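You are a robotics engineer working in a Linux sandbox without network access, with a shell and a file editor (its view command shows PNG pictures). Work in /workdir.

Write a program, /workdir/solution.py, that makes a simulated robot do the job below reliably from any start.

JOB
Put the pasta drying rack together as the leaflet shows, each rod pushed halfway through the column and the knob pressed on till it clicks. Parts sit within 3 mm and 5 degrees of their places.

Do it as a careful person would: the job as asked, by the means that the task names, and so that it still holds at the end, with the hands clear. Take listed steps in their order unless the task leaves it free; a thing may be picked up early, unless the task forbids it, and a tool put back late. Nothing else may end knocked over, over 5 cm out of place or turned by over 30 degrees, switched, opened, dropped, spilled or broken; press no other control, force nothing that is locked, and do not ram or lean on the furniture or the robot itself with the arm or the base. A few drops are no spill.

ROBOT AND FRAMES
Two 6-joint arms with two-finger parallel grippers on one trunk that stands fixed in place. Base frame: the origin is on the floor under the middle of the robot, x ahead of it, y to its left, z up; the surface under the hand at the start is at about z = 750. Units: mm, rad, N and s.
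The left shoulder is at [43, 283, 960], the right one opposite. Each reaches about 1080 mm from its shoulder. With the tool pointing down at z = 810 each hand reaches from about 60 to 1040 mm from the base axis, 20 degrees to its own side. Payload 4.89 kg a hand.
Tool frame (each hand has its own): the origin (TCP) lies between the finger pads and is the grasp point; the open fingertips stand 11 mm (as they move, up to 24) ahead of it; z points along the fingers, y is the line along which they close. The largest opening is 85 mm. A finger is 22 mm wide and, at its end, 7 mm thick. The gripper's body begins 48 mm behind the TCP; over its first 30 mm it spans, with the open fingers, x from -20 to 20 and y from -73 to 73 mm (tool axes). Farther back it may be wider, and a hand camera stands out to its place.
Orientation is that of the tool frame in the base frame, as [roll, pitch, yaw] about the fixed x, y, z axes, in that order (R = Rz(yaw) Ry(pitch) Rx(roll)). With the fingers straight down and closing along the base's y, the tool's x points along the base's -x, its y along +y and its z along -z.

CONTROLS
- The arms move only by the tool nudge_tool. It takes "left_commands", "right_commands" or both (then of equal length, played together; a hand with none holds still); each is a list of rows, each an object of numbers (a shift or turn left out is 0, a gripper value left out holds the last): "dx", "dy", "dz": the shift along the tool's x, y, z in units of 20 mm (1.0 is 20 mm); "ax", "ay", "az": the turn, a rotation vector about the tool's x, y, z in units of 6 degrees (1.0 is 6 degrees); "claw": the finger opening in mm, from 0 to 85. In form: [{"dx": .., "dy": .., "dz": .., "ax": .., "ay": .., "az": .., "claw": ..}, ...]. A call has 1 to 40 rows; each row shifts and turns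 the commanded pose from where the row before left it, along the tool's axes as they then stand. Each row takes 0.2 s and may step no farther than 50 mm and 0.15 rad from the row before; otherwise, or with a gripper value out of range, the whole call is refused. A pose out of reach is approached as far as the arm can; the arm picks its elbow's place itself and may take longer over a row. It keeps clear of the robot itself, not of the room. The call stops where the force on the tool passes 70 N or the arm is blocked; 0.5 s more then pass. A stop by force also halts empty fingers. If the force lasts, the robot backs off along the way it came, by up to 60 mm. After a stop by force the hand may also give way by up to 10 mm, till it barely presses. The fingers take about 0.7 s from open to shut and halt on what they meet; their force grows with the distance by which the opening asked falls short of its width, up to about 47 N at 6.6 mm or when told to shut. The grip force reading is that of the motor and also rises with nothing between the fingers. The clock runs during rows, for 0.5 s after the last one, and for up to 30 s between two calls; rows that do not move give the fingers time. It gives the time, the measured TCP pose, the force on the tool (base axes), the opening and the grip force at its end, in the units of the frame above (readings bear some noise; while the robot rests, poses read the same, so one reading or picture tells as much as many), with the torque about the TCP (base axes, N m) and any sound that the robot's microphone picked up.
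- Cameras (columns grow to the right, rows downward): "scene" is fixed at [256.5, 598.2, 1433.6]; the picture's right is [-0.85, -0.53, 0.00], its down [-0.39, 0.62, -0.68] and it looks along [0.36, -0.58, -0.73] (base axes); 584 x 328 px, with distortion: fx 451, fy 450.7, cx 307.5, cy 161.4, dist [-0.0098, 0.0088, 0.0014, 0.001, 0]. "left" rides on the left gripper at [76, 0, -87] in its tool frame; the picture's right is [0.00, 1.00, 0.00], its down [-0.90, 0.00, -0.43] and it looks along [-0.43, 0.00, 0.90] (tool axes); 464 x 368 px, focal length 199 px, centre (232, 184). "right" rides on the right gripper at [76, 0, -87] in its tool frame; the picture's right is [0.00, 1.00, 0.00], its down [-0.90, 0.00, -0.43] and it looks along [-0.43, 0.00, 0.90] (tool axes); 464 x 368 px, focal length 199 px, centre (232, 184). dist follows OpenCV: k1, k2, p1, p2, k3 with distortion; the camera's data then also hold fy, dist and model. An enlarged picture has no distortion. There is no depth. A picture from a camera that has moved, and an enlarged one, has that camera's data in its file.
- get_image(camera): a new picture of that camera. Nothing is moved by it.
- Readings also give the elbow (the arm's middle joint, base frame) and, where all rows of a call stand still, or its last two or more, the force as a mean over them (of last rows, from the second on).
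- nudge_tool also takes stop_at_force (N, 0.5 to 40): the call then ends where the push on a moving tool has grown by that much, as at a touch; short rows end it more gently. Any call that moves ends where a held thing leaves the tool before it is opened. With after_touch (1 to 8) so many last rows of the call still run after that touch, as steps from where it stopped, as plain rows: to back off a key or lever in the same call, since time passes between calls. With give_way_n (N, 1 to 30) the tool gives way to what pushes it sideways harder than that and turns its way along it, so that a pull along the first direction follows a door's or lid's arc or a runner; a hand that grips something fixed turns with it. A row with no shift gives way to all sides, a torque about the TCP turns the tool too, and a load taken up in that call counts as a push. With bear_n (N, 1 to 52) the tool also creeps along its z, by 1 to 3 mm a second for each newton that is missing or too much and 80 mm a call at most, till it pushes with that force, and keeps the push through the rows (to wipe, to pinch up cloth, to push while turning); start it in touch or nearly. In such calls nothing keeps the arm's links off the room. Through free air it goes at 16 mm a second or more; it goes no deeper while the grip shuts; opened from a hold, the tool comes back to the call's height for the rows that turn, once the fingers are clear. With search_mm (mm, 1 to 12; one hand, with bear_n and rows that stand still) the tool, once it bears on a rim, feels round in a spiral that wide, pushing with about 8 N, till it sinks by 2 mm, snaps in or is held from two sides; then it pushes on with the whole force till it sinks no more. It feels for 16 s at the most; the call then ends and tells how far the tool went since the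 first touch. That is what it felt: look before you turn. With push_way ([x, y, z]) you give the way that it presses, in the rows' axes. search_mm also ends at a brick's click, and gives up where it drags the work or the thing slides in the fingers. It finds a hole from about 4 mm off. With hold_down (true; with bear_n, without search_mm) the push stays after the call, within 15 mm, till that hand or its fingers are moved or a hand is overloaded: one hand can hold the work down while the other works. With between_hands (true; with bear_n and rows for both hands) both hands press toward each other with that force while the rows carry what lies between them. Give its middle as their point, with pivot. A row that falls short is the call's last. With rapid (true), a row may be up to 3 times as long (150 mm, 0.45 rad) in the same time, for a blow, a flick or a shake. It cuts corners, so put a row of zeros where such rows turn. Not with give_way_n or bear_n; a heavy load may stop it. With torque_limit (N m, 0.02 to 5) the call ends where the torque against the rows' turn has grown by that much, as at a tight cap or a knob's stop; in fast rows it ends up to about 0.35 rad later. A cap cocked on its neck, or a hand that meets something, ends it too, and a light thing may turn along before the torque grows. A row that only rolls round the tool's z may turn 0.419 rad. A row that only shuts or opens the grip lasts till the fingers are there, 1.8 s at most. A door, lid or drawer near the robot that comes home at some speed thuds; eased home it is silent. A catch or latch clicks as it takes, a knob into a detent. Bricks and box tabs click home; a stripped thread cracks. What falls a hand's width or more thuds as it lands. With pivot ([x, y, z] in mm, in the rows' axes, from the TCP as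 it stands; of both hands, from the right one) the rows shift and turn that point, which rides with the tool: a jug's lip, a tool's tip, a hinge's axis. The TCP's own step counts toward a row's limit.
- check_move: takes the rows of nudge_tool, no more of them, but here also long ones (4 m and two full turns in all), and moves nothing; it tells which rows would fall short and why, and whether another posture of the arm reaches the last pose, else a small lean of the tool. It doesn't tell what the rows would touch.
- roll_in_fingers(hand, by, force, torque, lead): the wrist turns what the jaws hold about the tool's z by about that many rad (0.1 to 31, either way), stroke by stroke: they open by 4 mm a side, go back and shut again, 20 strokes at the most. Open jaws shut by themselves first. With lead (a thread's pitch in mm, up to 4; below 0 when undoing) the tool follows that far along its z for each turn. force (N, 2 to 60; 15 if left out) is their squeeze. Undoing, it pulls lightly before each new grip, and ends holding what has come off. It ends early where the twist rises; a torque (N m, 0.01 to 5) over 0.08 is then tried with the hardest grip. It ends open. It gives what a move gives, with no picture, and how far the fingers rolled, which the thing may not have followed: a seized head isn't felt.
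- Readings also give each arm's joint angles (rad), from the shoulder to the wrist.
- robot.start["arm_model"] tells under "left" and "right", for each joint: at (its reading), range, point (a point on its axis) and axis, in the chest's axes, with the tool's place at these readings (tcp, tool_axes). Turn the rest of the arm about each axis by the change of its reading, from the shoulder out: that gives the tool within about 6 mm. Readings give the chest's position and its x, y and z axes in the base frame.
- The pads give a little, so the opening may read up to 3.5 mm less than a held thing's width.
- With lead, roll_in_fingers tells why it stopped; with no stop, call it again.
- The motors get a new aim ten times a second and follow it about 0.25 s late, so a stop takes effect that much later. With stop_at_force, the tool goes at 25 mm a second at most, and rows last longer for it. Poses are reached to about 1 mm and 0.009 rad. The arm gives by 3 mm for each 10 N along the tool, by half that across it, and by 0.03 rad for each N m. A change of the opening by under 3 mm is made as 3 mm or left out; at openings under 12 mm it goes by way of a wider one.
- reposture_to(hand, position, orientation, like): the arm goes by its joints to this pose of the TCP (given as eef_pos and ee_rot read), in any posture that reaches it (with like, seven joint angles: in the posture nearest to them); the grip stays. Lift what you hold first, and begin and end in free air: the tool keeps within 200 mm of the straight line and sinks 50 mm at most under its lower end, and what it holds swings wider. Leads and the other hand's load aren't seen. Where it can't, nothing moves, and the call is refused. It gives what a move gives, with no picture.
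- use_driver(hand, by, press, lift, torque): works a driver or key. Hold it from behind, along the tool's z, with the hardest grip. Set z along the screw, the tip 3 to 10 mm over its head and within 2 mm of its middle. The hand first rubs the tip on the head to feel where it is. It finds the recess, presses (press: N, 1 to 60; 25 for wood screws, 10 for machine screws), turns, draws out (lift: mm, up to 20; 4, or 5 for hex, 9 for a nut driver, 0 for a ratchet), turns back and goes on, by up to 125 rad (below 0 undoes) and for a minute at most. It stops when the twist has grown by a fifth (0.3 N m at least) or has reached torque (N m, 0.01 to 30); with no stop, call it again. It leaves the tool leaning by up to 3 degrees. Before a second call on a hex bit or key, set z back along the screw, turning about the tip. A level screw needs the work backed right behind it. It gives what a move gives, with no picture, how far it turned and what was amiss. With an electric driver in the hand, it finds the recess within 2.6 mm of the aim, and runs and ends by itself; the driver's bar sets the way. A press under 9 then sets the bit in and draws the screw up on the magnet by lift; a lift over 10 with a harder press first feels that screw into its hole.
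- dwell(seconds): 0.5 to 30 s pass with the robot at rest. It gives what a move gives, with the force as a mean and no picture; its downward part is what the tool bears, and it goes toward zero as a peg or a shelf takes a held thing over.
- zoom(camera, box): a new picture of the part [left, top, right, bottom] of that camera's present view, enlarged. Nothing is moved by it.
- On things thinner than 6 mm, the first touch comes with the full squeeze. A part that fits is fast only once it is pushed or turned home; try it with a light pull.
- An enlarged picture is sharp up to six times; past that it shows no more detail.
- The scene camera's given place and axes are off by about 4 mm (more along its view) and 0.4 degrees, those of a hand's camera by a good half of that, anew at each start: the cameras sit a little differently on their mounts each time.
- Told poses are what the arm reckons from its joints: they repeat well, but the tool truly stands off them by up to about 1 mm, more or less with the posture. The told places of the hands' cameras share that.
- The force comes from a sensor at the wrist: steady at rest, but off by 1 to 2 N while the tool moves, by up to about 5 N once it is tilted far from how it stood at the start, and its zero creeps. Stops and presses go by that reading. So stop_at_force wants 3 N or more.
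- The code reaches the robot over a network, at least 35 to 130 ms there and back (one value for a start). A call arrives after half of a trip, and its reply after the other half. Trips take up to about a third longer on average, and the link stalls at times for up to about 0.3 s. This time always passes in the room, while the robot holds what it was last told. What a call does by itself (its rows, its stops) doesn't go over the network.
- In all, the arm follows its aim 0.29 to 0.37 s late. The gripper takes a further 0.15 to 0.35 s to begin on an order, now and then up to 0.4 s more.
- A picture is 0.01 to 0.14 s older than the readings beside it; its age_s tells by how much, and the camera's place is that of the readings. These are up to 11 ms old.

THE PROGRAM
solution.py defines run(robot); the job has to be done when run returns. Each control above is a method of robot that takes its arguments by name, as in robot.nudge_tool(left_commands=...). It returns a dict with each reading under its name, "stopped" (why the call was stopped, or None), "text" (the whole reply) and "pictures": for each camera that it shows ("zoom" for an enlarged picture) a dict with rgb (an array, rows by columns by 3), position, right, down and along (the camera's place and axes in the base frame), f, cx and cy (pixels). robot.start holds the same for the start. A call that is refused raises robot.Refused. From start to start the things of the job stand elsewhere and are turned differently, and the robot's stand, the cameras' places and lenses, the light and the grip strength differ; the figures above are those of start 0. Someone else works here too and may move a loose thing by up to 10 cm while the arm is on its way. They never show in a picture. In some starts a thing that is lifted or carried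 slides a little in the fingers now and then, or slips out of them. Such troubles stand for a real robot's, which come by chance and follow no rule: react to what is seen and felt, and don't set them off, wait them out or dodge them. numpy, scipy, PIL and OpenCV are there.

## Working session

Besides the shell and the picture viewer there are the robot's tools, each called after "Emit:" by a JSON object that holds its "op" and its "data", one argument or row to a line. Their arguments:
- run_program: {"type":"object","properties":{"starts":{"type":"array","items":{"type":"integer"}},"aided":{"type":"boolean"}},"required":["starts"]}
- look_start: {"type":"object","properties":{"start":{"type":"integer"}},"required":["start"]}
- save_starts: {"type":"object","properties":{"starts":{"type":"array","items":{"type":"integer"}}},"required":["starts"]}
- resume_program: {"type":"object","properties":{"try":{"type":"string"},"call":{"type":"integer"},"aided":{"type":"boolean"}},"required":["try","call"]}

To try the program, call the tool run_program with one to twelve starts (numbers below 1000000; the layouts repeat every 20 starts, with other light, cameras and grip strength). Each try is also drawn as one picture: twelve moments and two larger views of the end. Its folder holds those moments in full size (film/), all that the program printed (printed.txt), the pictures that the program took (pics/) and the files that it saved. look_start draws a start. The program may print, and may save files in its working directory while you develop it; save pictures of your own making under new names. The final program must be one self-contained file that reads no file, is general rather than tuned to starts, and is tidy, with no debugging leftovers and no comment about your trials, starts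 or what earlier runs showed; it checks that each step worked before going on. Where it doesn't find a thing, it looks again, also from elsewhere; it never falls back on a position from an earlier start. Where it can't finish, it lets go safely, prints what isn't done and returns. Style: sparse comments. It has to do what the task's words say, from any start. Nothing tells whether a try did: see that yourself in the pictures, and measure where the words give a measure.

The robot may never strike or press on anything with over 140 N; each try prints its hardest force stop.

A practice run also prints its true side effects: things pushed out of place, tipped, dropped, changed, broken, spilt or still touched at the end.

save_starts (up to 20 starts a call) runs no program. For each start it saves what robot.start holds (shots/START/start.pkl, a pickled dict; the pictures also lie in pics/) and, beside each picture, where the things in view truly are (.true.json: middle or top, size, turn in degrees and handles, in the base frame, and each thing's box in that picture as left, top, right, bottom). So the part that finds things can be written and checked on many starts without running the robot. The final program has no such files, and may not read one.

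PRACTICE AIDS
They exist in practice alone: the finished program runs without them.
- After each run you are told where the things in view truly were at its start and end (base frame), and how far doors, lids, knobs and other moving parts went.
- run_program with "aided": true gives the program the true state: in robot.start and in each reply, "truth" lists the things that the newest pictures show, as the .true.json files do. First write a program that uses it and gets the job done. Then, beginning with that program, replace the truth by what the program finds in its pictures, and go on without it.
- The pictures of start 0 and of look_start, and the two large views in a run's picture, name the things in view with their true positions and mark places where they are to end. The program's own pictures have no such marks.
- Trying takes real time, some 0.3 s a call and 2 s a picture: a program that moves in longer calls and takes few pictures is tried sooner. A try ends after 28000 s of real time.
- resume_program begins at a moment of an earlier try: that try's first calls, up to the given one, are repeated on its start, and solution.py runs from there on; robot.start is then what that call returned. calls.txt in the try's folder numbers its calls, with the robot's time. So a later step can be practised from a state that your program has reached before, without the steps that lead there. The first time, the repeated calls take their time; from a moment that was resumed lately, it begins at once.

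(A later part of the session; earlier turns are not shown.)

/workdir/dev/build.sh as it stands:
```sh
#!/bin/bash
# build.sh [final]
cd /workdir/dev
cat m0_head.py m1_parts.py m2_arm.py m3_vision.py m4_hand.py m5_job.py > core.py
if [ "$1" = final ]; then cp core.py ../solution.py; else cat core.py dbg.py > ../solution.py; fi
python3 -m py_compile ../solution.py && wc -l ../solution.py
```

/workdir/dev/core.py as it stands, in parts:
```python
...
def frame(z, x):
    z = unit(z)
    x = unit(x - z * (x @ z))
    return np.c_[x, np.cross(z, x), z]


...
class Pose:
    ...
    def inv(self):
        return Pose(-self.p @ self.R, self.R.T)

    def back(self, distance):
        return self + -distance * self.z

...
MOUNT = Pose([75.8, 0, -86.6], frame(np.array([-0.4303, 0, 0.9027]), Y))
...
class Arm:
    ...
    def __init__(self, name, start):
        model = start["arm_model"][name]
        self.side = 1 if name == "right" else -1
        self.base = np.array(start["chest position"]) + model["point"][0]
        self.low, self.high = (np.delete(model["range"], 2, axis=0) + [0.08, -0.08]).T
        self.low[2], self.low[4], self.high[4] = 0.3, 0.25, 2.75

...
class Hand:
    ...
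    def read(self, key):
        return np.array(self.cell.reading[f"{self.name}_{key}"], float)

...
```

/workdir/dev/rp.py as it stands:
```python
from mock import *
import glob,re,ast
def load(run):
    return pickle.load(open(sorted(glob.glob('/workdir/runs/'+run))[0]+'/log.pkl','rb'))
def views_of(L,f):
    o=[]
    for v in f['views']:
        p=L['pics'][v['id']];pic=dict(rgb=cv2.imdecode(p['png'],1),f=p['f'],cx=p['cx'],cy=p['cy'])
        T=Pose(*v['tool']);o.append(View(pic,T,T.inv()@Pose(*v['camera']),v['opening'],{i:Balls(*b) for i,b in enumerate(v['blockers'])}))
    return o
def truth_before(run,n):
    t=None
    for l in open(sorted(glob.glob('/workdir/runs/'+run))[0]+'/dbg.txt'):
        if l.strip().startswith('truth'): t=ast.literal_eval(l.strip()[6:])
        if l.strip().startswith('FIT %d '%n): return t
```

Emit:
{"op": "resume_program", "data": {
  "try": "028_start45",
  "call": 183,
  "aided": true
}}

```text
start 45: the program ran to its end; ended at 424 s after 6 calls; force stops 0; side effects: drier column is still touched; drier rod5 is still touched; picture: runs/036_start45/film.png
truly, at the start (base frame, mm): pasta rack foot middle [647.0, -9.0, 762.0], turned -26.0 degrees; rack column middle [728.0, 262.0, 783.0], turned -92.0 degrees; drying rod middle [715.0, -210.0, 775.0], turned 2.0 degrees; drying rod middle [716.0, -250.0, 775.0], turned 2.0 degrees; drying rod middle [718.0, -290.0, 775.0], turned 2.0 degrees; drying rod middle [720.0, -330.0, 775.0], turned 2.0 degrees; drying rod middle [722.0, -370.0, 775.0], turned 2.0 degrees; drying rod middle [723.0, -410.0, 775.0], turned 2.0 degrees; rack knob middle [645.0, 323.0, 774.0], turned -117.0 degrees; rod board middle [719.0, -310.0, 763.0], turned -88.0 degrees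; column board middle [729.0, 279.0, 762.0], turned -92.0 degrees
truly, at the end (base frame, mm): pasta rack foot middle [647.0, -9.0, 762.0], turned -26.0 degrees; rack column middle [647.0, -8.0, 899.0], turned 154.0 degrees; drying rod middle [646.0, -9.0, 913.0], turned 78.0 degrees; drying rod middle [646.0, -7.0, 933.0], turned 109.0 degrees; drying rod middle [647.0, -8.0, 953.0], turned 139.0 degrees; drying rod middle [647.0, -8.0, 973.0], turned -11.0 degrees; drying rod middle [460.0, -72.0, 987.0], turned 19.0 degrees; drying rod middle [723.0, -409.0, 775.0], turned 2.0 degrees; rack knob middle [645.0, 323.0, 774.0], turned -117.0 degrees; column board middle [729.0, 279.0, 762.0], turned -92.0 degrees; pasta rack leaflet middle [1014.0, -48.0, 883.0], turned -93.0 degrees; rod board middle [719.0, -309.0, 763.0], turned -88.0 degrees
```

```bash
cd /workdir/dev; python3 - <<'EOF'
from rp import *
import re
j=json.load(open('/workdir/runs/032_start89/pics/303_right.json'))
T=(Pose(j['position'],frame(np.array(j['along']),np.array(j['right'])))@MOUNT.inv()).back(-60)
print(T.p)
s=open('tE.py').read()
s=re.sub(r"h.source = Pose\(.*\n","h.source = Pose(%r, %r)\n"%(T.p.tolist(),T.R.tolist()),s,1)
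open('tE.py','w').write(s)
EOF
cat core.py dbg.py tE.py > ../solution.py
```

```text
[ 698.03 -479.34  786.78]<stdin>:7: DeprecationWarning: 'count' is passed as positional argument
```

Emit:
{"op": "resume_program", "data": {
  "try": "032_start89",
  "call": 297
}}

```text
start 89: the program ran to its end; ended at 667 s after 6 calls; force stops 0; side effects: drier column is still touched; drier rod6 is still touched; picture: runs/037_start89/film.png
truly, at the start (base frame, mm): pasta rack foot middle [699.0, -40.0, 762.0], turned -70.0 degrees; rack column middle [681.0, 217.0, 783.0], turned -87.0 degrees; drying rod middle [701.0, -279.0, 775.0], turned 1.0 degrees; drying rod middle [702.0, -319.0, 775.0], turned 1.0 degrees; drying rod middle [702.0, -359.0, 775.0], turned 1.0 degrees; drying rod middle [703.0, -399.0, 775.0], turned 1.0 degrees; drying rod middle [703.0, -439.0, 775.0], turned 1.0 degrees; drying rod middle [704.0, -479.0, 775.0], turned 1.0 degrees; rack knob middle [648.0, 279.0, 774.0], turned 32.0 degrees; rod board middle [703.0, -380.0, 763.0], turned -89.0 degrees; column board middle [681.0, 234.0, 762.0], turned -87.0 degrees; pasta rack leaflet middle [997.0, -145.0, 883.0], turned -96.0 degrees
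truly, at the end (base frame, mm): pasta rack foot middle [698.0, -40.0, 762.0], turned -70.0 degrees; rack column middle [699.0, -40.0, 899.0], turned -71.0 degrees; drying rod middle [698.0, -40.0, 913.0], turned 33.0 degrees; drying rod middle [698.0, -41.0, 933.0], turned 64.0 degrees; drying rod middle [698.0, -40.0, 953.0], turned 94.0 degrees; drying rod middle [699.0, -40.0, 973.0], turned 123.0 degrees; drying rod middle [698.0, -39.0, 993.0], turned -27.0 degrees; drying rod middle [505.0, -55.0, 1007.0], turned 4.0 degrees; rack knob middle [648.0, 279.0, 774.0], turned 32.0 degrees; pasta rack leaflet middle [997.0, -145.0, 883.0], turned -96.0 degrees; column board middle [681.0, 234.0, 762.0], turned -87.0 degrees
```

```bash
cd /workdir/dev; ./build.sh final; python3 lint.py 2>&1 | tail; awk 'length>120{print FILENAME": "FNR}' ../solution.py; grep -n "print\|open(\|#" ../solution.py | cut -c1-150; mkdir -p bak38; cp m[0-5]_*.py ../solution.py bak38/
```

```text
1942 ../solution.py
unused find_bars scan
unused find_bars low
unused find_bars high
unused route swerve
unused peer sights
unused survey top
unused study_foot wood
unused study_knob sight
unused turning_grasp wanted
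longest line 120
97:# ---------------------------------------------------------------- parts
98:# Turned parts have their axis along z. The column's origin is its shoulder, the foot's the mouth of its mortise.
125:# An outline has one row for each edge point that the eye sees: its place, its tangent,
126:# and 1 where it belongs to a telling feature (an end, a hole) rather than to a long side.
227:# ---------------------------------------------------------------- arms
387:# ---------------------------------------------------------------- seeing
549:    # Pictures from other postures than the last may be off by the arm's own error.
745:# ---------------------------------------------------------------- hands
1019:# ---------------------------------------------------------------- finding the parts
1281:# ---------------------------------------------------------------- the job
1437:    # -------- column
1509:    # -------- rods
1635:        start = self.rack @ hole @ Pose([-7, 0, -STAND_OFF])  # a little low, so that the tip does not hide the hole
1733:    # -------- knob
1884:    # -------- setbacks
1940:            print(f"Not done: {', '.join(name for name, _ in steps[i:])} ({reason}).")
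```

Emit:
{"op": "run_program", "data": {
  "starts": [96,97,98,99,100,101,102,103,104,105,106,107]
}}

```text
start 96: the program ran to its end; ended at 753 s after 332 calls; force stops 0; side effects: none; picture: runs/038_start96/film.png
truly, at the start (base frame, mm): pasta rack foot middle [557.0, 10.0, 762.0], turned 159.0 degrees; rack column middle [605.0, 250.0, 783.0], turned -93.0 degrees; drying rod middle [586.0, -275.0, 775.0], turned -9.0 degrees; drying rod middle [580.0, -315.0, 775.0], turned -9.0 degrees; drying rod middle [573.0, -354.0, 775.0], turned -9.0 degrees; drying rod middle [567.0, -394.0, 775.0], turned -9.0 degrees; drying rod middle [560.0, -433.0, 775.0], turned -9.0 degrees; drying rod middle [554.0, -473.0, 775.0], turned -9.0 degrees; rack knob middle [453.0, 142.0, 766.0], turned -83.0 degrees; rod board middle [570.0, -375.0, 763.0], turned -99.0 degrees; column board middle [606.0, 267.0, 762.0], turned -93.0 degrees; pasta rack leaflet middle [898.0, -57.0, 883.0], turned -100.0 degrees
truly, at the end (base frame, mm): pasta rack foot middle [557.0, 10.0, 762.0], turned 159.0 degrees; rack column middle [557.0, 10.0, 898.0], turned 158.0 degrees; drying rod middle [557.0, 9.0, 913.0], turned 83.0 degrees; drying rod middle [556.0, 11.0, 933.0], turned 112.0 degrees; drying rod middle [557.0, 10.0, 953.0], turned 144.0 degrees; drying rod middle [556.0, 10.0, 973.0], turned -7.0 degrees; drying rod middle [556.0, 10.0, 993.0], turned 23.0 degrees; drying rod middle [558.0, 11.0, 1013.0], turned 53.0 degrees; rack knob middle [557.0, 10.0, 1051.0], turned 58.0 degrees; rod board middle [570.0, -374.0, 763.0], turned -99.0 degrees; column board middle [606.0, 267.0, 762.0], turned -93.0 degrees

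start 97: the program ran to its end; ended at 645 s after 288 calls; force stops 0; side effects: none; picture: runs/038_start97/film.png
truly, at the start (base frame, mm): pasta rack foot middle [566.0, -33.0, 762.0], turned -103.0 degrees; rack column middle [548.0, 258.0, 783.0], turned -81.0 degrees; drying rod middle [571.0, -232.0, 775.0], turned -6.0 degrees; drying rod middle [567.0, -271.0, 775.0], turned -6.0 degrees; drying rod middle [563.0, -311.0, 775.0], turned -6.0 degrees; drying rod middle [559.0, -351.0, 775.0], turned -6.0 degrees; drying rod middle [555.0, -391.0, 775.0], turned -6.0 degrees; drying rod middle [551.0, -431.0, 775.0], turned -6.0 degrees; rack knob middle [600.0, 324.0, 774.0], turned -45.0 degrees; rod board middle [561.0, -332.0, 763.0], turned -96.0 degrees; pasta rack leaflet middle [877.0, 46.0, 883.0], turned -90.0 degrees; column board middle [546.0, 275.0, 762.0], turned -81.0 degrees
truly, at the end (base frame, mm): pasta rack foot middle [566.0, -32.0, 762.0], turned -103.0 degrees; rack column middle [566.0, -33.0, 898.0], turned -104.0 degrees; drying rod middle [565.0, -32.0, 913.0], turned 1.0 degrees; drying rod middle [566.0, -32.0, 933.0], turned 31.0 degrees; drying rod middle [566.0, -32.0, 953.0], turned 61.0 degrees; drying rod middle [567.0, -32.0, 973.0], turned 91.0 degrees; drying rod middle [566.0, -32.0, 993.0], turned 121.0 degrees; drying rod middle [567.0, -32.0, 1013.0], turned 151.0 degrees; rack knob middle [566.0, -33.0, 1051.0], turned -82.0 degrees; rod board middle [561.0, -331.0, 763.0], turned -96.0 degrees; column board middle [546.0, 275.0, 762.0], turned -81.0 degrees

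start 98: the program ran to its end; ended at 634 s after 269 calls; force stops 0; side effects: none; picture: runs/038_start98/film.png
truly, at the start (base frame, mm): pasta rack foot middle [770.0, 118.0, 762.0], turned -72.0 degrees; rack column middle [706.0, 334.0, 783.0], turned -84.0 degrees; drying rod middle [719.0, -52.0, 775.0], turned -1.0 degrees; drying rod middle [718.0, -92.0, 775.0], turned -1.0 degrees; drying rod middle [717.0, -132.0, 775.0], turned -1.0 degrees; drying rod middle [717.0, -172.0, 775.0], turned -1.0 degrees; drying rod middle [716.0, -212.0, 775.0], turned -1.0 degrees; drying rod middle [715.0, -252.0, 775.0], turned -1.0 degrees; rack knob middle [715.0, 426.0, 774.0], turned -92.0 degrees; rod board middle [717.0, -152.0, 763.0], turned -91.0 degrees; column board middle [705.0, 351.0, 762.0], turned -84.0 degrees
truly, at the end (base frame, mm): pasta rack foot middle [769.0, 117.0, 762.0], turned -71.0 degrees; rack column middle [770.0, 117.0, 898.0], turned -70.0 degrees; drying rod middle [769.0, 117.0, 913.0], turned 35.0 degrees; drying rod middle [769.0, 116.0, 933.0], turned 65.0 degrees; drying rod middle [769.0, 116.0, 953.0], turned 95.0 degrees; drying rod middle [770.0, 116.0, 973.0], turned 126.0 degrees; drying rod middle [769.0, 117.0, 993.0], turned -25.0 degrees; drying rod middle [768.0, 118.0, 1013.0], turned 5.0 degrees; rack knob middle [770.0, 117.0, 1051.0], turned -140.0 degrees; column board middle [705.0, 351.0, 762.0], turned -84.0 degrees

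start 99: the program ran to its end; ended at 719 s after 338 calls; force stops 0; side effects: none; picture: runs/038_start99/film.png
truly, at the start (base frame, mm): pasta rack foot middle [562.0, -71.0, 762.0], turned 28.0 degrees; rack column middle [537.0, 160.0, 783.0], turned -89.0 degrees; drying rod middle [524.0, -297.0, 775.0], turned 5.0 degrees; drying rod middle [527.0, -337.0, 775.0], turned 5.0 degrees; drying rod middle [530.0, -377.0, 775.0], turned 5.0 degrees; drying rod middle [533.0, -416.0, 775.0], turned 5.0 degrees; drying rod middle [537.0, -456.0, 775.0], turned 5.0 degrees; drying rod middle [540.0, -496.0, 775.0], turned 5.0 degrees; rack knob middle [463.0, 303.0, 766.0], turned 153.0 degrees; column board middle [537.0, 177.0, 762.0], turned -89.0 degrees; rod board middle [532.0, -397.0, 763.0], turned -85.0 degrees; pasta rack leaflet middle [855.0, -150.0, 883.0], turned -87.0 degrees
truly, at the end (base frame, mm): pasta rack foot middle [562.0, -71.0, 762.0], turned 28.0 degrees; rack column middle [561.0, -70.0, 898.0], turned -152.0 degrees; drying rod middle [562.0, -71.0, 913.0], turned 133.0 degrees; drying rod middle [562.0, -71.0, 933.0], turned -18.0 degrees; drying rod middle [560.0, -71.0, 953.0], turned 13.0 degrees; drying rod middle [561.0, -71.0, 973.0], turned 43.0 degrees; drying rod middle [561.0, -71.0, 993.0], turned 73.0 degrees; drying rod middle [561.0, -70.0, 1013.0], turned 103.0 degrees; rack knob middle [561.0, -70.0, 1051.0], turned -39.0 degrees; rod board middle [532.0, -397.0, 763.0], turned -85.0 degrees; column board middle [537.0, 177.0, 762.0], turned -89.0 degrees

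start 100: the program ran to its end; ended at 720 s after 324 calls; force stops 0; side effects: none; picture: runs/038_start100/film.png
truly, at the start (base frame, mm): pasta rack foot middle [634.0, 83.0, 762.0], turned -14.0 degrees; rack column middle [599.0, 316.0, 783.0], turned -86.0 degrees; drying rod middle [576.0, -80.0, 775.0], turned 1.0 degrees; drying rod middle [576.0, -120.0, 775.0], turned 1.0 degrees; drying rod middle [577.0, -160.0, 775.0], turned 1.0 degrees; drying rod middle [577.0, -200.0, 775.0], turned 1.0 degrees; drying rod middle [577.0, -240.0, 775.0], turned 1.0 degrees; drying rod middle [578.0, -280.0, 775.0], turned 1.0 degrees; rack knob middle [490.0, 252.0, 774.0], turned 173.0 degrees; rod board middle [577.0, -181.0, 763.0], turned -89.0 degrees; column board middle [599.0, 332.0, 762.0], turned -86.0 degrees; pasta rack leaflet middle [901.0, -40.0, 883.0], turned -87.0 degrees
truly, at the end (base frame, mm): pasta rack foot middle [634.0, 83.0, 762.0], turned -14.0 degrees; rack column middle [634.0, 83.0, 898.0], turned 165.0 degrees; drying rod middle [634.0, 83.0, 913.0], turned 90.0 degrees; drying rod middle [633.0, 84.0, 933.0], turned 120.0 degrees; drying rod middle [634.0, 82.0, 953.0], turned -30.0 degrees; drying rod middle [634.0, 83.0, 973.0], turned -1.0 degrees; drying rod middle [634.0, 82.0, 1013.0], turned 61.0 degrees; drying rod middle [634.0, 83.0, 993.0], turned 30.0 degrees; rack knob middle [634.0, 83.0, 1051.0], turned 159.0 degrees; column board middle [598.0, 333.0, 762.0], turned -86.0 degrees

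start 101: the program ran to its end; ended at 688 s after 306 calls; force stops 0; side effects: none; picture: runs/038_start101/film.png
truly, at the start (base frame, mm): pasta rack foot middle [560.0, 93.0, 762.0], turned 91.0 degrees; rack column middle [629.0, 314.0, 783.0], turned -100.0 degrees; drying rod middle [563.0, -114.0, 775.0], turned 13.0 degrees; drying rod middle [572.0, -153.0, 775.0], turned 13.0 degrees; drying rod middle [581.0, -192.0, 775.0], turned 13.0 degrees; drying rod middle [590.0, -231.0, 775.0], turned 13.0 degrees; drying rod middle [599.0, -270.0, 775.0], turned 13.0 degrees; drying rod middle [608.0, -309.0, 775.0], turned 13.0 degrees; rack knob middle [505.0, 409.0, 774.0], turned -29.0 degrees; rod board middle [586.0, -212.0, 763.0], turned -77.0 degrees; column board middle [632.0, 331.0, 762.0], turned -100.0 degrees; pasta rack leaflet middle [930.0, -17.0, 883.0], turned -85.0 degrees
truly, at the end (base frame, mm): pasta rack foot middle [560.0, 93.0, 762.0], turned 91.0 degrees; rack column middle [560.0, 93.0, 898.0], turned -89.0 degrees; drying rod middle [560.0, 94.0, 913.0], turned 15.0 degrees; drying rod middle [559.0, 93.0, 933.0], turned 45.0 degrees; drying rod middle [560.0, 92.0, 953.0], turned 76.0 degrees; drying rod middle [560.0, 93.0, 973.0], turned 105.0 degrees; drying rod middle [560.0, 93.0, 993.0], turned 135.0 degrees; drying rod middle [561.0, 94.0, 1013.0], turned 166.0 degrees; rack knob middle [560.0, 93.0, 1051.0], turned -5.0 degrees; column board middle [632.0, 331.0, 762.0], turned -100.0 degrees; rod board middle [585.0, -212.0, 763.0], turned -77.0 degrees

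start 102: the program ran to its end; ended at 752 s after 344 calls; force stops 0; side effects: none; picture: runs/038_start102/film.png
truly, at the start (base frame, mm): pasta rack foot middle [698.0, -68.0, 762.0], turned 58.0 degrees; rack column middle [635.0, 165.0, 783.0], turned -102.0 degrees; drying rod middle [623.0, -313.0, 775.0], turned 2.0 degrees; drying rod middle [624.0, -353.0, 775.0], turned 2.0 degrees; drying rod middle [625.0, -393.0, 775.0], turned 2.0 degrees; drying rod middle [626.0, -433.0, 775.0], turned 2.0 degrees; drying rod middle [628.0, -473.0, 775.0], turned 2.0 degrees; drying rod middle [629.0, -513.0, 775.0], turned 2.0 degrees; rack knob middle [504.0, 252.0, 774.0], turned 62.0 degrees; column board middle [639.0, 181.0, 762.0], turned -102.0 degrees; rod board middle [626.0, -414.0, 763.0], turned -88.0 degrees
truly, at the end (base frame, mm): pasta rack foot middle [698.0, -68.0, 762.0], turned 58.0 degrees; rack column middle [698.0, -67.0, 898.0], turned -122.0 degrees; drying rod middle [697.0, -67.0, 913.0], turned -15.0 degrees; drying rod middle [697.0, -67.0, 933.0], turned 14.0 degrees; drying rod middle [697.0, -68.0, 953.0], turned 43.0 degrees; drying rod middle [698.0, -68.0, 973.0], turned 74.0 degrees; drying rod middle [697.0, -67.0, 993.0], turned 103.0 degrees; drying rod middle [698.0, -67.0, 1013.0], turned 133.0 degrees; rack knob middle [698.0, -67.0, 1051.0], turned 53.0 degrees; rod board middle [626.0, -413.0, 763.0], turned -88.0 degrees

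start 103: the program ran to its end; ended at 812 s after 353 calls; force stops 0; side effects: none; picture: runs/038_start103/film.png
truly, at the start (base frame, mm): pasta rack foot middle [469.0, 187.0, 762.0], turned 79.0 degrees; rack column middle [526.0, 380.0, 783.0], turned -96.0 degrees; drying rod middle [576.0, -94.0, 775.0], turned -13.0 degrees; drying rod middle [568.0, -133.0, 775.0], turned -13.0 degrees; drying rod middle [559.0, -172.0, 775.0], turned -13.0 degrees; drying rod middle [550.0, -211.0, 775.0], turned -13.0 degrees; drying rod middle [542.0, -250.0, 775.0], turned -13.0 degrees; drying rod middle [533.0, -289.0, 775.0], turned -13.0 degrees; rack knob middle [419.0, 450.0, 774.0], turned 35.0 degrees; rod board middle [555.0, -192.0, 763.0], turned -103.0 degrees; column board middle [529.0, 397.0, 762.0], turned -96.0 degrees; pasta rack leaflet middle [871.0, 101.0, 883.0], turned -91.0 degrees
truly, at the end (base frame, mm): pasta rack foot middle [468.0, 186.0, 762.0], turned 79.0 degrees; rack column middle [468.0, 186.0, 898.0], turned -102.0 degrees; drying rod middle [467.0, 187.0, 913.0], turned 3.0 degrees; drying rod middle [468.0, 187.0, 933.0], turned 33.0 degrees; drying rod middle [469.0, 186.0, 953.0], turned 63.0 degrees; drying rod middle [468.0, 186.0, 973.0], turned 94.0 degrees; drying rod middle [468.0, 186.0, 993.0], turned 123.0 degrees; drying rod middle [469.0, 186.0, 1013.0], turned 153.0 degrees; rack knob middle [468.0, 186.0, 1051.0], turned -26.0 degrees; column board middle [529.0, 397.0, 762.0], turned -96.0 degrees; rod board middle [555.0, -191.0, 763.0], turned -102.0 degrees

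start 104: the program ran to its end; ended at 638 s after 280 calls; force stops 0; side effects: none; picture: runs/038_start104/film.png
truly, at the start (base frame, mm): pasta rack foot middle [564.0, 117.0, 762.0], turned 155.0 degrees; rack column middle [600.0, 322.0, 783.0], turned -85.0 degrees; drying rod middle [623.0, -161.0, 775.0], turned 2.0 degrees; drying rod middle [625.0, -201.0, 775.0], turned 2.0 degrees; drying rod middle [626.0, -241.0, 775.0], turned 2.0 degrees; drying rod middle [628.0, -281.0, 775.0], turned 2.0 degrees; drying rod middle [630.0, -321.0, 775.0], turned 2.0 degrees; drying rod middle [631.0, -361.0, 775.0], turned 2.0 degrees; rack knob middle [559.0, 389.0, 774.0], turned 153.0 degrees; column board middle [599.0, 339.0, 762.0], turned -85.0 degrees; rod board middle [627.0, -261.0, 763.0], turned -88.0 degrees; pasta rack leaflet middle [914.0, 66.0, 883.0], turned -90.0 degrees
truly, at the end (base frame, mm): pasta rack foot middle [564.0, 117.0, 762.0], turned 155.0 degrees; rack column middle [564.0, 117.0, 898.0], turned 154.0 degrees; drying rod middle [563.0, 118.0, 913.0], turned 79.0 degrees; drying rod middle [564.0, 118.0, 933.0], turned 110.0 degrees; drying rod middle [563.0, 117.0, 953.0], turned 140.0 degrees; drying rod middle [564.0, 117.0, 973.0], turned -11.0 degrees; drying rod middle [564.0, 118.0, 993.0], turned 19.0 degrees; drying rod middle [564.0, 117.0, 1013.0], turned 50.0 degrees; rack knob middle [564.0, 117.0, 1051.0], turned 151.0 degrees; column board middle [599.0, 339.0, 762.0], turned -85.0 degrees; rod board middle [627.0, -261.0, 763.0], turned -88.0 degrees

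start 105: the program ran to its end; ended at 612 s after 256 calls; force stops 0; side effects: none; picture: runs/038_start105/film.png
truly, at the start (base frame, mm): pasta rack foot middle [647.0, -9.0, 762.0], turned -26.0 degrees; rack column middle [728.0, 262.0, 783.0], turned -92.0 degrees; drying rod middle [715.0, -210.0, 775.0], turned 2.0 degrees; drying rod middle [716.0, -250.0, 775.0], turned 2.0 degrees; drying rod middle [718.0, -290.0, 775.0], turned 2.0 degrees; drying rod middle [720.0, -330.0, 775.0], turned 2.0 degrees; drying rod middle [722.0, -370.0, 775.0], turned 2.0 degrees; drying rod middle [723.0, -410.0, 775.0], turned 2.0 degrees; rack knob middle [645.0, 323.0, 774.0], turned -117.0 degrees; rod board middle [719.0, -310.0, 763.0], turned -88.0 degrees; column board middle [729.0, 279.0, 762.0], turned -92.0 degrees
truly, at the end (base frame, mm): pasta rack foot middle [647.0, -8.0, 762.0], turned -27.0 degrees; rack column middle [647.0, -8.0, 898.0], turned 152.0 degrees; drying rod middle [647.0, -9.0, 913.0], turned 77.0 degrees; drying rod middle [647.0, -9.0, 933.0], turned 107.0 degrees; drying rod middle [647.0, -8.0, 953.0], turned 136.0 degrees; drying rod middle [648.0, -8.0, 973.0], turned -13.0 degrees; drying rod middle [646.0, -8.0, 993.0], turned 17.0 degrees; drying rod middle [646.0, -8.0, 1013.0], turned 47.0 degrees; rack knob middle [647.0, -8.0, 1051.0], turned -144.0 degrees; rod board middle [719.0, -310.0, 763.0], turned -88.0 degrees

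start 106: the program ran to its end; ended at 655 s after 300 calls; force stops 0; side effects: none; picture: runs/038_start106/film.png
truly, at the start (base frame, mm): pasta rack foot middle [619.0, 27.0, 762.0], turned -3.0 degrees; rack column middle [572.0, 257.0, 783.0], turned -89.0 degrees; drying rod middle [560.0, -154.0, 775.0], turned 4.0 degrees; drying rod middle [563.0, -193.0, 775.0], turned 4.0 degrees; drying rod middle [566.0, -233.0, 775.0], turned 4.0 degrees; drying rod middle [568.0, -273.0, 775.0], turned 4.0 degrees; drying rod middle [571.0, -313.0, 775.0], turned 4.0 degrees; drying rod middle [573.0, -353.0, 775.0], turned 4.0 degrees; rack knob middle [489.0, 329.0, 774.0], turned 59.0 degrees; column board middle [572.0, 274.0, 762.0], turned -89.0 degrees; rod board middle [567.0, -254.0, 763.0], turned -86.0 degrees; pasta rack leaflet middle [880.0, -85.0, 883.0], turned -90.0 degrees
truly, at the end (base frame, mm): pasta rack foot middle [619.0, 28.0, 762.0], turned -3.0 degrees; rack column middle [619.0, 28.0, 898.0], turned 178.0 degrees; drying rod middle [619.0, 28.0, 913.0], turned 102.0 degrees; drying rod middle [619.0, 28.0, 933.0], turned 133.0 degrees; drying rod middle [618.0, 29.0, 953.0], turned -17.0 degrees; drying rod middle [619.0, 28.0, 973.0], turned 13.0 degrees; drying rod middle [619.0, 28.0, 993.0], turned 43.0 degrees; drying rod middle [619.0, 28.0, 1013.0], turned 73.0 degrees; rack knob middle [619.0, 28.0, 1051.0], turned 11.0 degrees; column board middle [572.0, 274.0, 762.0], turned -89.0 degrees; rod board middle [567.0, -253.0, 763.0], turned -86.0 degrees

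start 107: the program ran to its end; ended at 858 s after 363 calls; force stops 0; side effects: none; picture: runs/038_start107/film.png
truly, at the start (base frame, mm): pasta rack foot middle [630.0, 119.0, 762.0], turned -40.0 degrees; rack column middle [664.0, 397.0, 783.0], turned -92.0 degrees; drying rod middle [711.0, -89.0, 775.0], turned -7.0 degrees; drying rod middle [706.0, -128.0, 775.0], turned -7.0 degrees; drying rod middle [701.0, -168.0, 775.0], turned -7.0 degrees; drying rod middle [696.0, -208.0, 775.0], turned -7.0 degrees; drying rod middle [690.0, -247.0, 775.0], turned -7.0 degrees; drying rod middle [685.0, -287.0, 775.0], turned -7.0 degrees; rack knob middle [553.0, 280.0, 766.0], turned -175.0 degrees; rod board middle [698.0, -189.0, 763.0], turned -97.0 degrees; column board middle [665.0, 414.0, 762.0], turned -92.0 degrees
truly, at the end (base frame, mm): pasta rack foot middle [630.0, 120.0, 762.0], turned -40.0 degrees; rack column middle [630.0, 120.0, 898.0], turned 139.0 degrees; drying rod middle [629.0, 119.0, 913.0], turned 64.0 degrees; drying rod middle [629.0, 120.0, 933.0], turned 94.0 degrees; drying rod middle [630.0, 120.0, 953.0], turned 125.0 degrees; drying rod middle [629.0, 120.0, 973.0], turned 156.0 degrees; drying rod middle [630.0, 119.0, 993.0], turned 4.0 degrees; drying rod middle [628.0, 119.0, 1013.0], turned 35.0 degrees; rack knob middle [630.0, 120.0, 1051.0], turned 149.0 degrees; column board middle [665.0, 415.0, 762.0], turned -92.0 degrees
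```

```bash
cd /workdir/runs; for s in 96 97 98 99 100 101 102 103 104 105 106 107; do echo "$s: [$(tr '\n' ' ' < 038_start$s/printed.txt | cut -c1-150)] $(ls 038_start$s/pics | grep png | sed 's/.*_//; s/.png//; s/zoom/z/; s/right/R/; s/left/L/; s/scene/S/' | tr -d '\n')"; done; cmp ../solution.py 038_start96/solution.py && echo same; cat ../dev/mont.py
```

```text
96: [] LRSLLRRLzLzLRLzLzzzzLzzzzLzzRzRLzzRzRzRzzRzRzRzRzzRzRzRzRzzRzRzRzzRzRzRzzRzRzLzzzzzz
97: [] LRSLLRRLzLzLRLzLzzRzRLzzRzRzRzzRzRzzRzzRzRzRzRzzRzRzRzRLzzRzRzRzzRzLzzzzzz
98: [] LRSLLRRLzLzLRLzLzzRzRLzzRzRzRzzRzRzRzzRzRzRzzRzRzRLzzRzRzRLzzRzLzzzzzz
99: [] LRSLLRRLzLzLRLzLzzzLzzzzLzzRzRLzzRzRzRzzRzRzRzRLzzRzRzRzzRzRzRzzRzRzRzzRzLzzzzzz
100: [] LRSLLRRLzLzLRLzLzzRzzRLzzRzRzzRzzRzRzzRzzRzRzzRzzRzRzRzzzzRzzRzRzRzzRzzRzLzzzzzz
101: [] LRSLLRRLzLzLRLzLzzRzRLzzRzRzRzRzzRzRzzRzzRzRzRzzRzRzRzRLzzRzRzRzzRzRzLzzzzzz
102: [] LRSLLRRLzLzLLzLLzLLzLLzLLRRRRLzLRLzLzzRzRLzzRzRzRzRzzRzRzRzzRzRzRzzRzRzRzzRzRzRzRzzRzLRzLzzzzzz
103: [] LRSLLRRLzLzLRLzLzzRzRLzzRzRzRLzzRzRzRzRzzRzRzRzzRzRzRzRLzzRzRzRzzRRzRLzzRzRzLzzzLzzzzzz
104: [] LRSLLRRLzLzLRLzLzzRzRLzzRzRzRzRzzRzRzRzRzzRzRzRzzRzRzRzzRzRzRzzRzLzzzzzz
105: [] LRSLLRRLzLzLRLzLzzRzRLzzRzRzRzzRzRzRzzRzRzRzzRzRzRzzRzRzRzzRzLzzzzzz
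106: [] LRSLLRRLzLzLRLzLzzRzRLzzRzRzRzRRzRLzzRzRzRRzRLzzRzRzRzzRzRzRzzRzRzRzzRzLzzzzzz
107: [] LRSLLRRLzLzLRLzLzzzzLzzzzLzzzzLzzzzLzzzzLzzRzRLzzRzRzRzzRzRzRzzRzRzRLzzRzRzRLzzRzRzRzzRzLzzzzzz
same
import sys
from PIL import Image, ImageDraw
# usage: mont.py out cols rot files...
out,cols,rot=sys.argv[1],int(sys.argv[2]),int(sys.argv[3]); fs=sys.argv[4:]
ims=[Image.open(f).convert('RGB').rotate(rot,expand=True) for f in fs]
w=max(i.width for i in ims);h=max(i.height for i in ims)
W=Image.new('RGB',(w*cols,h*((len(ims)+cols-1)//cols)))
for k,i in enumerate(ims):
    ImageDraw.Draw(i).text((3,3),'/'.join(fs[k].split('/')[-2:])[-40:],fill=(255,0,255))
    W.paste(i,((k%cols)*w,(k//cols)*h))
W.save(out)
```

View /workdir/runs/038_start103/film.png

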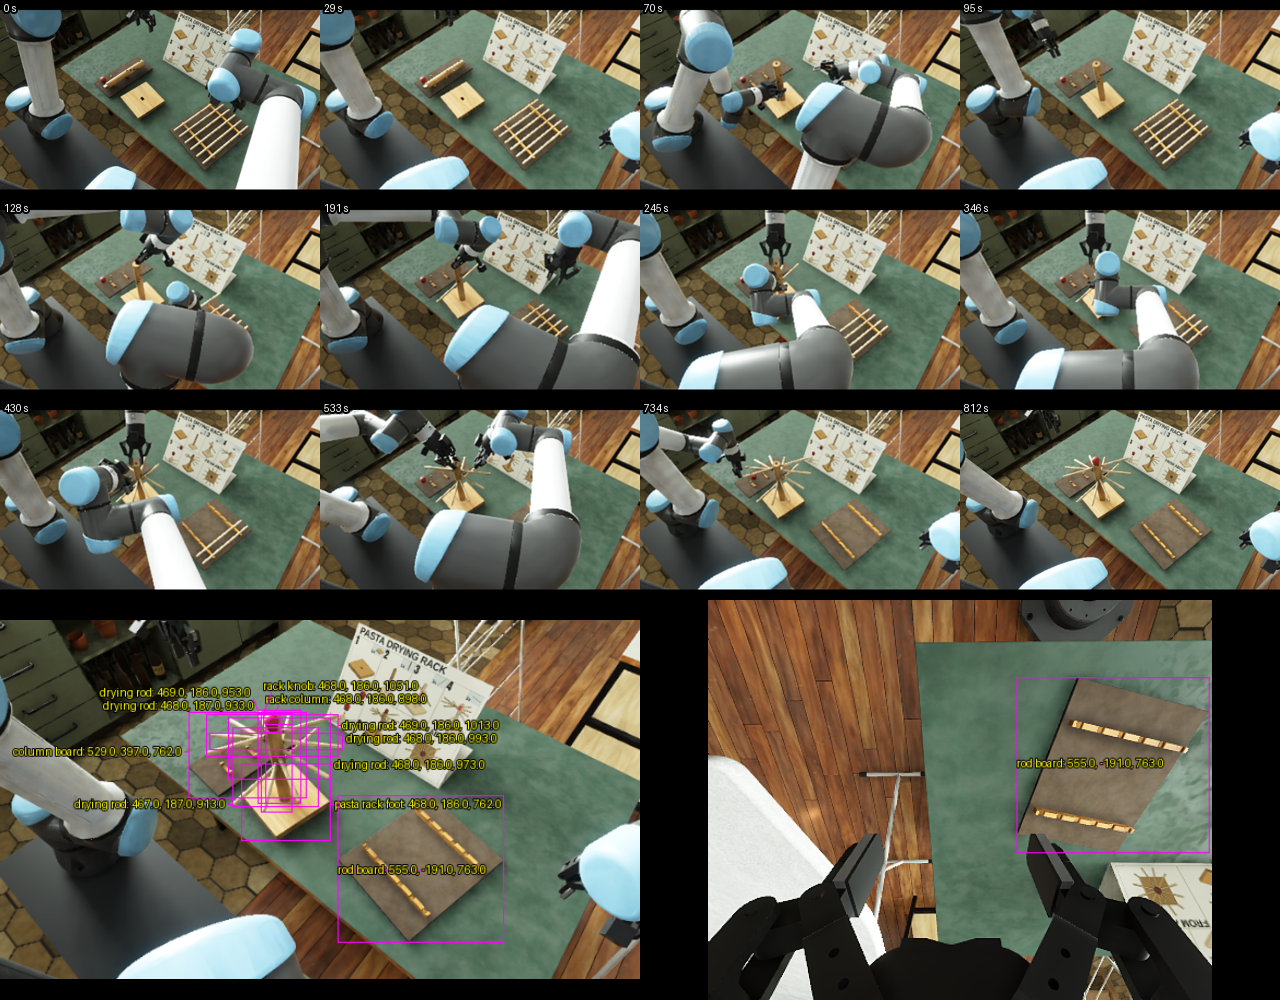

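```bash
cd /workdir/runs; cat > ../dev/mm.py <<'EOF'
import sys,glob
from PIL import Image, ImageDraw
out,d,a,b=sys.argv[1],sys.argv[2],int(sys.argv[3]),int(sys.argv[4])
fs=sorted(glob.glob(d+'/pics/*.png'))[a:b];cols=6;w,h=300,238
W=Image.new('RGB',(w*cols,h*((len(fs)+cols-1)//cols)))
for k,f in enumerate(fs):
    i=Image.open(f).convert('RGB').resize((w,h));ImageDraw.Draw(i).text((3,3),f.split('/')[-1],fill=(255,0,255));W.paste(i,((k%cols)*w,(k//cols)*h))
W.save(out)
EOF
python3 ../dev/mm.py ../pics/a.png 038_start102 7 37; python3 ../dev/mm.py ../pics/b.png 038_start107 16 46;  python3 ../dev/mm.py ../pics/c.png 038_start106 24 48; python3 ../dev/mm.py ../pics/d.png 038_start103 58 88
```

```text
(no output)
```

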